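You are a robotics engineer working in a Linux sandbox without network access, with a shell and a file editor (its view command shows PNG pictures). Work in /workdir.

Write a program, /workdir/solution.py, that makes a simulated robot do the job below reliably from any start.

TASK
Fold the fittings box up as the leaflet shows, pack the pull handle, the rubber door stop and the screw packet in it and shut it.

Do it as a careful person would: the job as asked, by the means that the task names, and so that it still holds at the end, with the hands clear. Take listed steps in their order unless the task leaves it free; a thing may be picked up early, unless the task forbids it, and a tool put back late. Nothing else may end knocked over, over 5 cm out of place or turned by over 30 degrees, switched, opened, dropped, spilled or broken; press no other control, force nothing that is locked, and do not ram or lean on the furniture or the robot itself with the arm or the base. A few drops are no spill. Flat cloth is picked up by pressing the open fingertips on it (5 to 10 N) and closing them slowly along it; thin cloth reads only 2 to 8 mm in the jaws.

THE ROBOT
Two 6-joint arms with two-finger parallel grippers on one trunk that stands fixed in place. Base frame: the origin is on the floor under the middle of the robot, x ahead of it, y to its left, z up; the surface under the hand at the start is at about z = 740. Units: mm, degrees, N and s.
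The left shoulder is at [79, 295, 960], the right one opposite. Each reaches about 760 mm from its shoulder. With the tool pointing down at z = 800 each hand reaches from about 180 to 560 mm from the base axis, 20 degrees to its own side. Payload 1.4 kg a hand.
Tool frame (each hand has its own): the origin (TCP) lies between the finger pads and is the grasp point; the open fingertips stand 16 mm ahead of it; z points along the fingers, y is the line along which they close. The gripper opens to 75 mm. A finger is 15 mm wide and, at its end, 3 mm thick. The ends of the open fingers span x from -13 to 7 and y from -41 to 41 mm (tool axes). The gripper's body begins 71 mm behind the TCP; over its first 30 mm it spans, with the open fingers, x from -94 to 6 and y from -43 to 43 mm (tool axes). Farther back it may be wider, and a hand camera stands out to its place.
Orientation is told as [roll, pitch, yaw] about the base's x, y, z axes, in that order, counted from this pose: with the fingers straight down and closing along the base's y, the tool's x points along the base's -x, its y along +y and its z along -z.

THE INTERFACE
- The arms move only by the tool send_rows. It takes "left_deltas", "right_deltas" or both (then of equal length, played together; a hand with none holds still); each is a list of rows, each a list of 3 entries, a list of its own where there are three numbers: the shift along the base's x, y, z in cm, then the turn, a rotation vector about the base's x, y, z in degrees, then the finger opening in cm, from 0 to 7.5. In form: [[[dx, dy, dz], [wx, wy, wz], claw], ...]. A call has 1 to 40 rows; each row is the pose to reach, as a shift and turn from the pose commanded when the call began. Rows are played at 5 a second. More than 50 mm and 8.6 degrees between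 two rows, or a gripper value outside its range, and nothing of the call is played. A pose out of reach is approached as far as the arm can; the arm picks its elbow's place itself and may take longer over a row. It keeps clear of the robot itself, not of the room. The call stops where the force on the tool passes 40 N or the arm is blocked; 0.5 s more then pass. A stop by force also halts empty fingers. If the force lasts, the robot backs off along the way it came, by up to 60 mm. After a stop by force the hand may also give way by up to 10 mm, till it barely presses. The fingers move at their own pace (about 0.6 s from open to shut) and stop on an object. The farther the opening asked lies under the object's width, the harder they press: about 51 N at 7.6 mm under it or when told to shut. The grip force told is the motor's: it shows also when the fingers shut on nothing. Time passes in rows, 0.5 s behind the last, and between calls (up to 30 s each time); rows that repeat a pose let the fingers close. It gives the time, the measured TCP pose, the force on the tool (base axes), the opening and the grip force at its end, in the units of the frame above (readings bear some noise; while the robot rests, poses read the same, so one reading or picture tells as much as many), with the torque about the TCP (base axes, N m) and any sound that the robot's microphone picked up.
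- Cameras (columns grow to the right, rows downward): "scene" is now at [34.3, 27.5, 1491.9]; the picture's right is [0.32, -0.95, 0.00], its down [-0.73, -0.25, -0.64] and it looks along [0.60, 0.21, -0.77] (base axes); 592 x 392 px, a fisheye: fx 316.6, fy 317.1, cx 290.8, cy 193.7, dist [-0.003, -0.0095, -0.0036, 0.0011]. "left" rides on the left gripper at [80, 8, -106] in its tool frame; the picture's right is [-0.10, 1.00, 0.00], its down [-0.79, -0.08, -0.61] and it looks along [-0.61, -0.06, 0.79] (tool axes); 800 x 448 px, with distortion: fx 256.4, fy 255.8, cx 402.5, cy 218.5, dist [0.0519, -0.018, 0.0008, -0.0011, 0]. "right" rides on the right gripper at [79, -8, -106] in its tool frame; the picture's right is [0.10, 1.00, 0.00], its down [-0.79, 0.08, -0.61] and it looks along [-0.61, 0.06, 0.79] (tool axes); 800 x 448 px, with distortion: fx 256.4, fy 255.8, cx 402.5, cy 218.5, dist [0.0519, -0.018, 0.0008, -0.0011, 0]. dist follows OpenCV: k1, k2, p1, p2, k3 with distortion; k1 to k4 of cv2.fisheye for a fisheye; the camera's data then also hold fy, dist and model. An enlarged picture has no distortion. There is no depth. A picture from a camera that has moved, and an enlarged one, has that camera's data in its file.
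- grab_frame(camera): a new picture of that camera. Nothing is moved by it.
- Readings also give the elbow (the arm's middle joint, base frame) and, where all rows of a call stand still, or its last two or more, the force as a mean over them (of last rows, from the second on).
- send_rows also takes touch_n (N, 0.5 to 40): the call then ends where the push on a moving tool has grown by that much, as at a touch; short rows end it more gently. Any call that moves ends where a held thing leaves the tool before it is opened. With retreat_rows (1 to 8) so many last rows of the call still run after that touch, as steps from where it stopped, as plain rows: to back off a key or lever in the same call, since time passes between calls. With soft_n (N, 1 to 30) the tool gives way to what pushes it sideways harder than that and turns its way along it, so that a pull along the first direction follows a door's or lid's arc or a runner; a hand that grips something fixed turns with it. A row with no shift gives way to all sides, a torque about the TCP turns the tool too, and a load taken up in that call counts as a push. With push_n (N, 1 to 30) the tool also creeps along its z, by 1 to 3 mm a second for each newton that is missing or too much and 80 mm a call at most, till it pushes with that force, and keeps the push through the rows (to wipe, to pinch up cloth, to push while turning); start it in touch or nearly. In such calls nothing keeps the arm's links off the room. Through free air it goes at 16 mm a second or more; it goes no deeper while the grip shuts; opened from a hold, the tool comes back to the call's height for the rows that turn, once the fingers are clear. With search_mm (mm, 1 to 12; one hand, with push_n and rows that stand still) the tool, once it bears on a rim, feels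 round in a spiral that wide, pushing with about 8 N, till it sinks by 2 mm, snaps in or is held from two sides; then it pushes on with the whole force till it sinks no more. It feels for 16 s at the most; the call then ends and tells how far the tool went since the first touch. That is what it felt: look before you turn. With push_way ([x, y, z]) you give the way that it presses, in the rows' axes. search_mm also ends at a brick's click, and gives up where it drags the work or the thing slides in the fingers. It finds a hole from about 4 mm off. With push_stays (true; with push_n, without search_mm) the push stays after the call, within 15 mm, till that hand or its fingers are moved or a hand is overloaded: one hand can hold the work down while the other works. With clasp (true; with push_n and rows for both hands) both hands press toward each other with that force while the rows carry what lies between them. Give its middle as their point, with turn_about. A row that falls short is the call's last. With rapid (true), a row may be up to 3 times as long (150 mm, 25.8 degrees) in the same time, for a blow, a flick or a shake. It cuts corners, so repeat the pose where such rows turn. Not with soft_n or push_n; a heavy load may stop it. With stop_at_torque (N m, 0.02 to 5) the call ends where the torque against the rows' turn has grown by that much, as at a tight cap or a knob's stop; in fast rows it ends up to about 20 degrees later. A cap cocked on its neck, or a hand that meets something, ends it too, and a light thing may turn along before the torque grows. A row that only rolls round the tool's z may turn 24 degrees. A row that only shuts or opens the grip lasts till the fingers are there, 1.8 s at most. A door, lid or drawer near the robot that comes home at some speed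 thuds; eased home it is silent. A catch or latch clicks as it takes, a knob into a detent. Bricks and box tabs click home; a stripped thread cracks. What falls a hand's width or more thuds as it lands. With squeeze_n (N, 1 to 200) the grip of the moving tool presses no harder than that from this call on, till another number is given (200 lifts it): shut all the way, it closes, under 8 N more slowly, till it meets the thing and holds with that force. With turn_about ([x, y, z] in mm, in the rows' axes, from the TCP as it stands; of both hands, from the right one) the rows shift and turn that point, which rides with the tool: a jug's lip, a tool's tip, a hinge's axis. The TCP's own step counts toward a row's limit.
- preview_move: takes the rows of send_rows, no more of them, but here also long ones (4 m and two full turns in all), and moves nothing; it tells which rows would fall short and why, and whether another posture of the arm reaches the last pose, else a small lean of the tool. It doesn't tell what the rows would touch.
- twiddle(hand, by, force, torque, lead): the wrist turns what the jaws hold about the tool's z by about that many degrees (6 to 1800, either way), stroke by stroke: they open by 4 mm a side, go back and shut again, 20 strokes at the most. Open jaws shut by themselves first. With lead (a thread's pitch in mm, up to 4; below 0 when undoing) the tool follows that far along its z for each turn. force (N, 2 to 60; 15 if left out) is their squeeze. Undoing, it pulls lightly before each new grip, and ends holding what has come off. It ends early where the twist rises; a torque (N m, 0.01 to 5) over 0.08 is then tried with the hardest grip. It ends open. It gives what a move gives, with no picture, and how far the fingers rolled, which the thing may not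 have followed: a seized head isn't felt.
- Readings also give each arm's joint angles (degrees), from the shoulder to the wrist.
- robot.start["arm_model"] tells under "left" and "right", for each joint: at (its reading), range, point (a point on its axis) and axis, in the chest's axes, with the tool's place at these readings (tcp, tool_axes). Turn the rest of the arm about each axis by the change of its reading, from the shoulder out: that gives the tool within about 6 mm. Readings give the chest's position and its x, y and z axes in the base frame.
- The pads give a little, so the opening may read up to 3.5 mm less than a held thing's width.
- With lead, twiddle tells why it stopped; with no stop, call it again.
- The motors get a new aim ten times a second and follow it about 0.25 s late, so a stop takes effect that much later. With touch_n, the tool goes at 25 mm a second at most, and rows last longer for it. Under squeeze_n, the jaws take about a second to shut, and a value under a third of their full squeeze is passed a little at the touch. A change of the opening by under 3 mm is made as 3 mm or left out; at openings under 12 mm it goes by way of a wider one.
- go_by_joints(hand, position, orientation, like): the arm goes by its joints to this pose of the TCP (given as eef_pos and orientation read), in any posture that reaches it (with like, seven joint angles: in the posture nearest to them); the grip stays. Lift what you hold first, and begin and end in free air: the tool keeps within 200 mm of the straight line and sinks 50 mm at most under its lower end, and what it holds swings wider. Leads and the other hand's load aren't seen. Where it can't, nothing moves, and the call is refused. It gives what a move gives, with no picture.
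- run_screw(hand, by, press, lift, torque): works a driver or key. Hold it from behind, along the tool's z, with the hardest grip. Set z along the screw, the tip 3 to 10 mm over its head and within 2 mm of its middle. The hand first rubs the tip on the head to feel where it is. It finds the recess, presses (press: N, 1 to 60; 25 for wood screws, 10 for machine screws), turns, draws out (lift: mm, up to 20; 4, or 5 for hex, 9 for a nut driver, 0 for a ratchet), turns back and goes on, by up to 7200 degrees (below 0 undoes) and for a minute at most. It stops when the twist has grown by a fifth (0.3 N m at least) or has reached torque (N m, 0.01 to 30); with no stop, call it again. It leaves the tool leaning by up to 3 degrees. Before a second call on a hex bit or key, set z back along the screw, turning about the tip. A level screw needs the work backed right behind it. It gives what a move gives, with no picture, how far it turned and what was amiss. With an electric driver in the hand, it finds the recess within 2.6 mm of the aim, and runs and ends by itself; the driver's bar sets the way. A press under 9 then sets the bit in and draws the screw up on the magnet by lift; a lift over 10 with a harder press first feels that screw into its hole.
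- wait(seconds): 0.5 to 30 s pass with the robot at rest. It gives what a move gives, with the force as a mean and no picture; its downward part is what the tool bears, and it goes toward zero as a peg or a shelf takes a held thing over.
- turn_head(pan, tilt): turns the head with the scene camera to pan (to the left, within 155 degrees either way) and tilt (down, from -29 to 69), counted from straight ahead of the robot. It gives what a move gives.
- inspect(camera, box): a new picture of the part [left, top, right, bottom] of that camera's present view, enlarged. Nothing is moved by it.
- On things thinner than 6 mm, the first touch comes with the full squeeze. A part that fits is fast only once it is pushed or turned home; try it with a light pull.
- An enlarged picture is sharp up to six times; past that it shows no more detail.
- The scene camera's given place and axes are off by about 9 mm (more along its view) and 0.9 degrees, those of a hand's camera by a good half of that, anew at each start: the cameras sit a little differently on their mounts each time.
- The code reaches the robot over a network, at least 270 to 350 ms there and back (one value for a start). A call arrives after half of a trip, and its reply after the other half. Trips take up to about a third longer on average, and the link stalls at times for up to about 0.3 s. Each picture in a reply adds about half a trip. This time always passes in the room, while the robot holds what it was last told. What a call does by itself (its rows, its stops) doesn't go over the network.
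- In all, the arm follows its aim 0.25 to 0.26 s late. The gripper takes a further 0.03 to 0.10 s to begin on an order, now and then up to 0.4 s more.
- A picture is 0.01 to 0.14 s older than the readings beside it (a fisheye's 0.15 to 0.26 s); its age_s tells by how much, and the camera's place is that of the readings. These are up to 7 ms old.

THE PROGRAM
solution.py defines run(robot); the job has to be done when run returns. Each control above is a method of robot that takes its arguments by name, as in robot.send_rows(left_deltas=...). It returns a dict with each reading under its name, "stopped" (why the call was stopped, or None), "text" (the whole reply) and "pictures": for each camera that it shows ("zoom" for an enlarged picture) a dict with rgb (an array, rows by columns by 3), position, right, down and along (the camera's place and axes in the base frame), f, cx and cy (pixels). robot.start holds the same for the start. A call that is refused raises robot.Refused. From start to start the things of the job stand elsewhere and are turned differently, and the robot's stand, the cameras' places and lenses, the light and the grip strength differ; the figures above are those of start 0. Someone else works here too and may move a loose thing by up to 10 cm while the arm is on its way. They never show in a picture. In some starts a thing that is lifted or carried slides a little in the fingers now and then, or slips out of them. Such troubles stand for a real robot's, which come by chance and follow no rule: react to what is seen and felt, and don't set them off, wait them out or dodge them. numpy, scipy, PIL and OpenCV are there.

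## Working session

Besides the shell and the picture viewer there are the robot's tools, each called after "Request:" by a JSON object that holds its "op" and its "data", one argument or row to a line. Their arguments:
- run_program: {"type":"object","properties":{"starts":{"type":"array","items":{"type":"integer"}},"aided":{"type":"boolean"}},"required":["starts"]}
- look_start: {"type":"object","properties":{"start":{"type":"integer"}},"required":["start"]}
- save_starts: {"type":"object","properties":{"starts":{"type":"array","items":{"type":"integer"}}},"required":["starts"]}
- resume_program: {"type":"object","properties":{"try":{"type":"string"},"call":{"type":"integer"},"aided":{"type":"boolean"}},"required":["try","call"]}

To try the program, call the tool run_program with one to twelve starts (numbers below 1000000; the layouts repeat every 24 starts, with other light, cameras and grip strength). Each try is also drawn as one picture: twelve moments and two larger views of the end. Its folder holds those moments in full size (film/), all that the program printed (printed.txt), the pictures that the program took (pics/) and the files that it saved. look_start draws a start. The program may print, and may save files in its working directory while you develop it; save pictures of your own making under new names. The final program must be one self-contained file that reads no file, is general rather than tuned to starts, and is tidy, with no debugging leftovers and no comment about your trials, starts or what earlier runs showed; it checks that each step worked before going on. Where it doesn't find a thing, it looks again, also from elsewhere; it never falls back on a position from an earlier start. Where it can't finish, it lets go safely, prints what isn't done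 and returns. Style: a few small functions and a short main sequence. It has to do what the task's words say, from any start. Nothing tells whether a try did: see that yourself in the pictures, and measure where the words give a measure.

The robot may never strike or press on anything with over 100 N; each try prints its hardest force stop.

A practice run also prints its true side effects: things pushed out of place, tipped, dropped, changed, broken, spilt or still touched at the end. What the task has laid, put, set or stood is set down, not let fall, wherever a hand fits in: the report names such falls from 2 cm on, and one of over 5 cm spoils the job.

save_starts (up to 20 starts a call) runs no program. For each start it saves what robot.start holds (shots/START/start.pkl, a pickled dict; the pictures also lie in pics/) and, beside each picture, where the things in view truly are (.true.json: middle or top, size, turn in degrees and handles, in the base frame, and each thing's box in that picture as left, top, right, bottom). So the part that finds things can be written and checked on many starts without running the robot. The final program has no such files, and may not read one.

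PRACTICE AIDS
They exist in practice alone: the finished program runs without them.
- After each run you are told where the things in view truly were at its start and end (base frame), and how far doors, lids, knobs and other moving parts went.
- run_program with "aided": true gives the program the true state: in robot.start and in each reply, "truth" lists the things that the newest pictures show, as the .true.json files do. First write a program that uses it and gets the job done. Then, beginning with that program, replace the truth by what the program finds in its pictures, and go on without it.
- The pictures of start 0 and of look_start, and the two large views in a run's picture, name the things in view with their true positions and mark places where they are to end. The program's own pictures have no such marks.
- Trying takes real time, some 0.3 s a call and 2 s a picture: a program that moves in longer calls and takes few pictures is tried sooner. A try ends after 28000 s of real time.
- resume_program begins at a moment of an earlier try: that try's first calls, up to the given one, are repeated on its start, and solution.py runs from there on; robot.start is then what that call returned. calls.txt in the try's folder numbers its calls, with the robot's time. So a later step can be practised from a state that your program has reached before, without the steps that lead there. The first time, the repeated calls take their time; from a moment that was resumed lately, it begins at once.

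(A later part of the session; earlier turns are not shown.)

```bash
cd /workdir; cmp solution.py dev/final_j.py && echo same; cat ends.py; python3 ends.py 140; ls -la m.png
```

```text
same
"""ends.py run... : for each try, the program's own picture after packing and its last one"""
import glob,sys,cv2,numpy as np,json
from PIL import Image
ims=[]
for d in sorted(sum((glob.glob(f'runs/{r}_start*') for r in sys.argv[1:]),[])):
    Z=sorted(glob.glob(d+'/pics/*_zoom.png')); print(d[5:],open(d+'/printed.txt').read()[-300:].strip() or '-',end='; ')
    for f in Z[-2:]:
        im=np.array(Image.open(f).convert('RGB')); c=json.load(open(f[:-3]+'json')); b=im[...,0].astype(int)-im[...,2]
        P=lambda p:(lambda r:np.array([c['cx']+c['f']*r@c['right']/(r@c['along']),c['cy']+c['f']*r@c['down']/(r@c['along'])]))(np.subtract(p,c['position']))
        m=-1 if int(d.split('start')[1])%24 in (2,3,4,10,13,15,16,18,21) else 1
        x,y=P((400,-85*m,765)); h=int(c['f']*150/850)
        t=cv2.resize(cv2.getRectSubPix(im,(2*h,2*h),(float(x),float(y))),(230,230),interpolation=cv2.INTER_AREA); cv2.putText(t,d.split('start')[1],(3,16),0,.55,(255,255,0),2); ims.append(t)
ims+=[ims[0]*0]*(-len(ims)%6)
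Image.fromarray(np.vstack([np.hstack(ims[k:k+6]) for k in range(0,len(ims),6)])).save('m.png')
140_start353 -; 140_start354 -; 140_start355 -; 140_start356 -; 140_start357 -; 140_start358 -; 140_start359 -; 140_start360 -; 140_start361 -; 140_start362 -; 140_start363 -; 140_start364 -; -rw-r--r-- 1 agent agent 1484971 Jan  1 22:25 m.png
```

View /workdir/m.png

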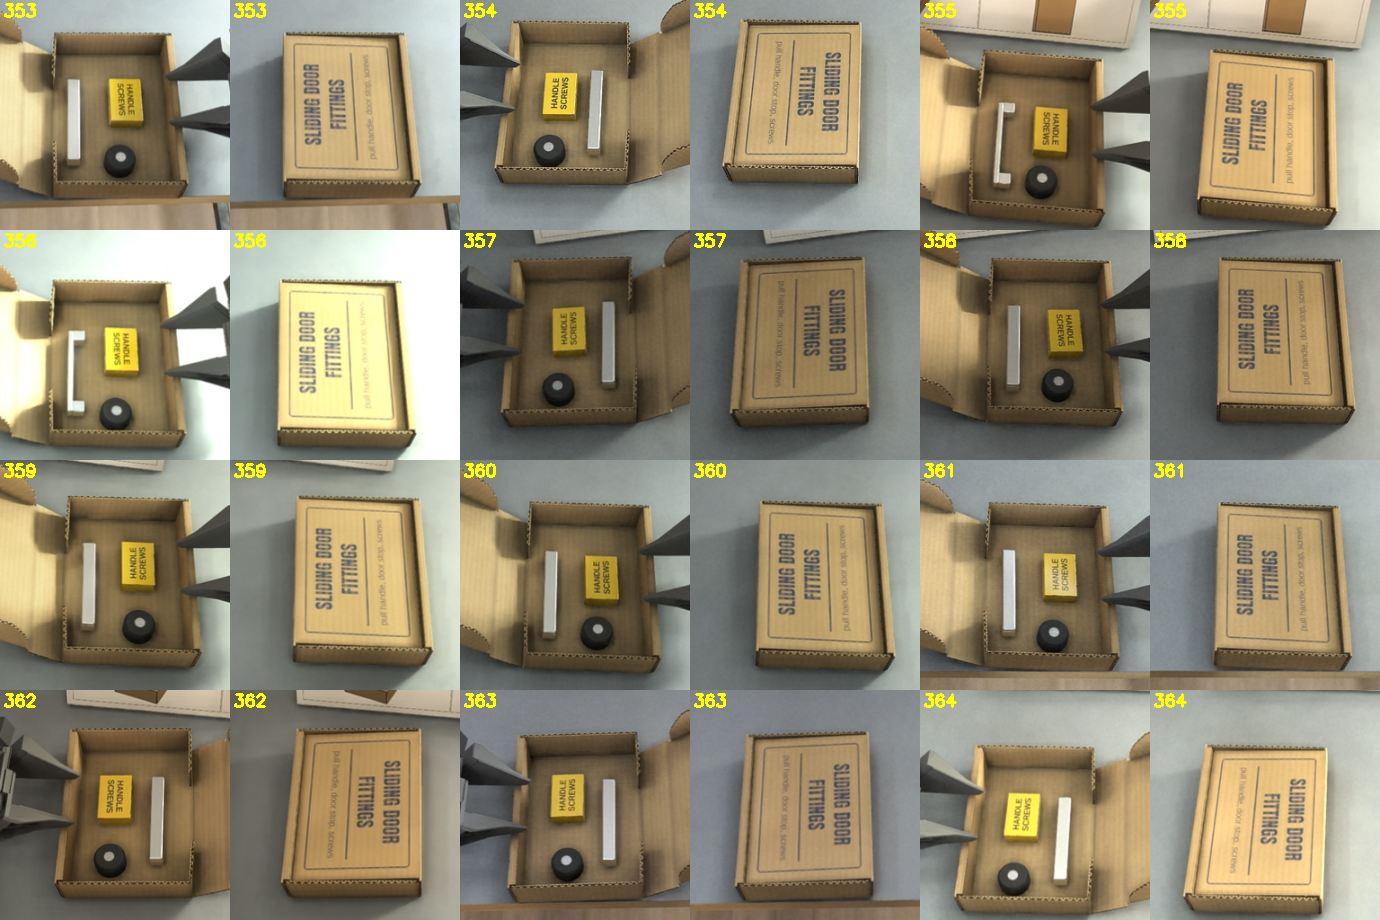

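```bash
cd /workdir; python3 -m py_compile solution.py && echo compiles; wc -l solution.py; grep -nE "open\(|imread|imwrite|\.save\(|pickle|np\.load|truth|DEBUG|debug|TODO|[Ss]tart [0-9]+|earlier run|trial" solution.py; echo ---; grep -nE "^(import|from) " solution.py; echo ---; grep -n "print(" solution.py; echo ---; tail -60 solution.py
```

```text
compiles
1763 solution.py
---
5:import re
6:from collections import Counter, namedtuple
7:from copy import deepcopy
8:from itertools import product
10:import cv2
11:import numpy as np
12:from scipy.ndimage import map_coordinates
13:from scipy.spatial import KDTree
14:from scipy.spatial.distance import cdist
15:from scipy.spatial.transform import Rotation
---
1762:        print(f"Not done from '{step.__name__}' on: {trouble}")
---
    shot, evidence = look(rig, TUCKED + AJAR), rig.belief.evidence
    shot = max((dict(shot, position=shot["position"] + shift * X) for shift in range(-8, 9)),
               key=lambda view: evidence(view, {"near side": 90}))
    rig.belief.set_folds(max(TUCKED + AJAR, key=lambda angles: evidence(shot, angles)))
    return rig.angle("back") + rig.angle("lid") >= 174


def shut(rig):
    front, back = rig.hands()
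    if lid_slope(rig) < 130:
        bring_lid_over(rig)
    take_lid(rig)
    tucked = any(tuck_flap(rig, further) for further in (0, 5))
    if tucked:
        against_prop(rig, (91, 84, -14, 0, 10))
        rig.move({back: [prop(5)]}, 8, hold=1)
    rig.move({back: [key((-10, 100, 40))]}, 12)
    for hand in (back, front):
        make_way(rig, hand)
    rig.robot.wait(seconds=5)
    if not (lid_is_down(rig) and tucked):
        raise Failed("the lid is not shut")


# ---------------------------------------------------------------- the job

STEPS = [clear_table, fold_sides, fold_back_ears, fold_front_ears, fold_front, raise_back, fold_wings_and_flap,
         pack, shut]


def let_go(rig):
    for hand in SIDE:
        if rig.where(hand)[2] < 80:
            make_way(rig, hand)


def attempt(rig, step, tries=4):
    """Does a step; when it fails, looks at the box, draws it back to its place and does what is left of the step."""
    for done in range(tries):
        try:
            if done and step in STEPS[1:]:
                hands_aside(rig)
                look(rig)
                place_box(rig)
            return step(rig)
        except Failed:
            if done == tries - 1:
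                raise
        finally:
            let_go(rig)


def run(robot):
    rig = Rig(robot)
    try:
        for step in [calibrate] + STEPS:
            attempt(rig, step)
    except (Failed, robot.Refused) as trouble:
        print(f"Not done from '{step.__name__}' on: {trouble}")
    hands_aside(rig)
```

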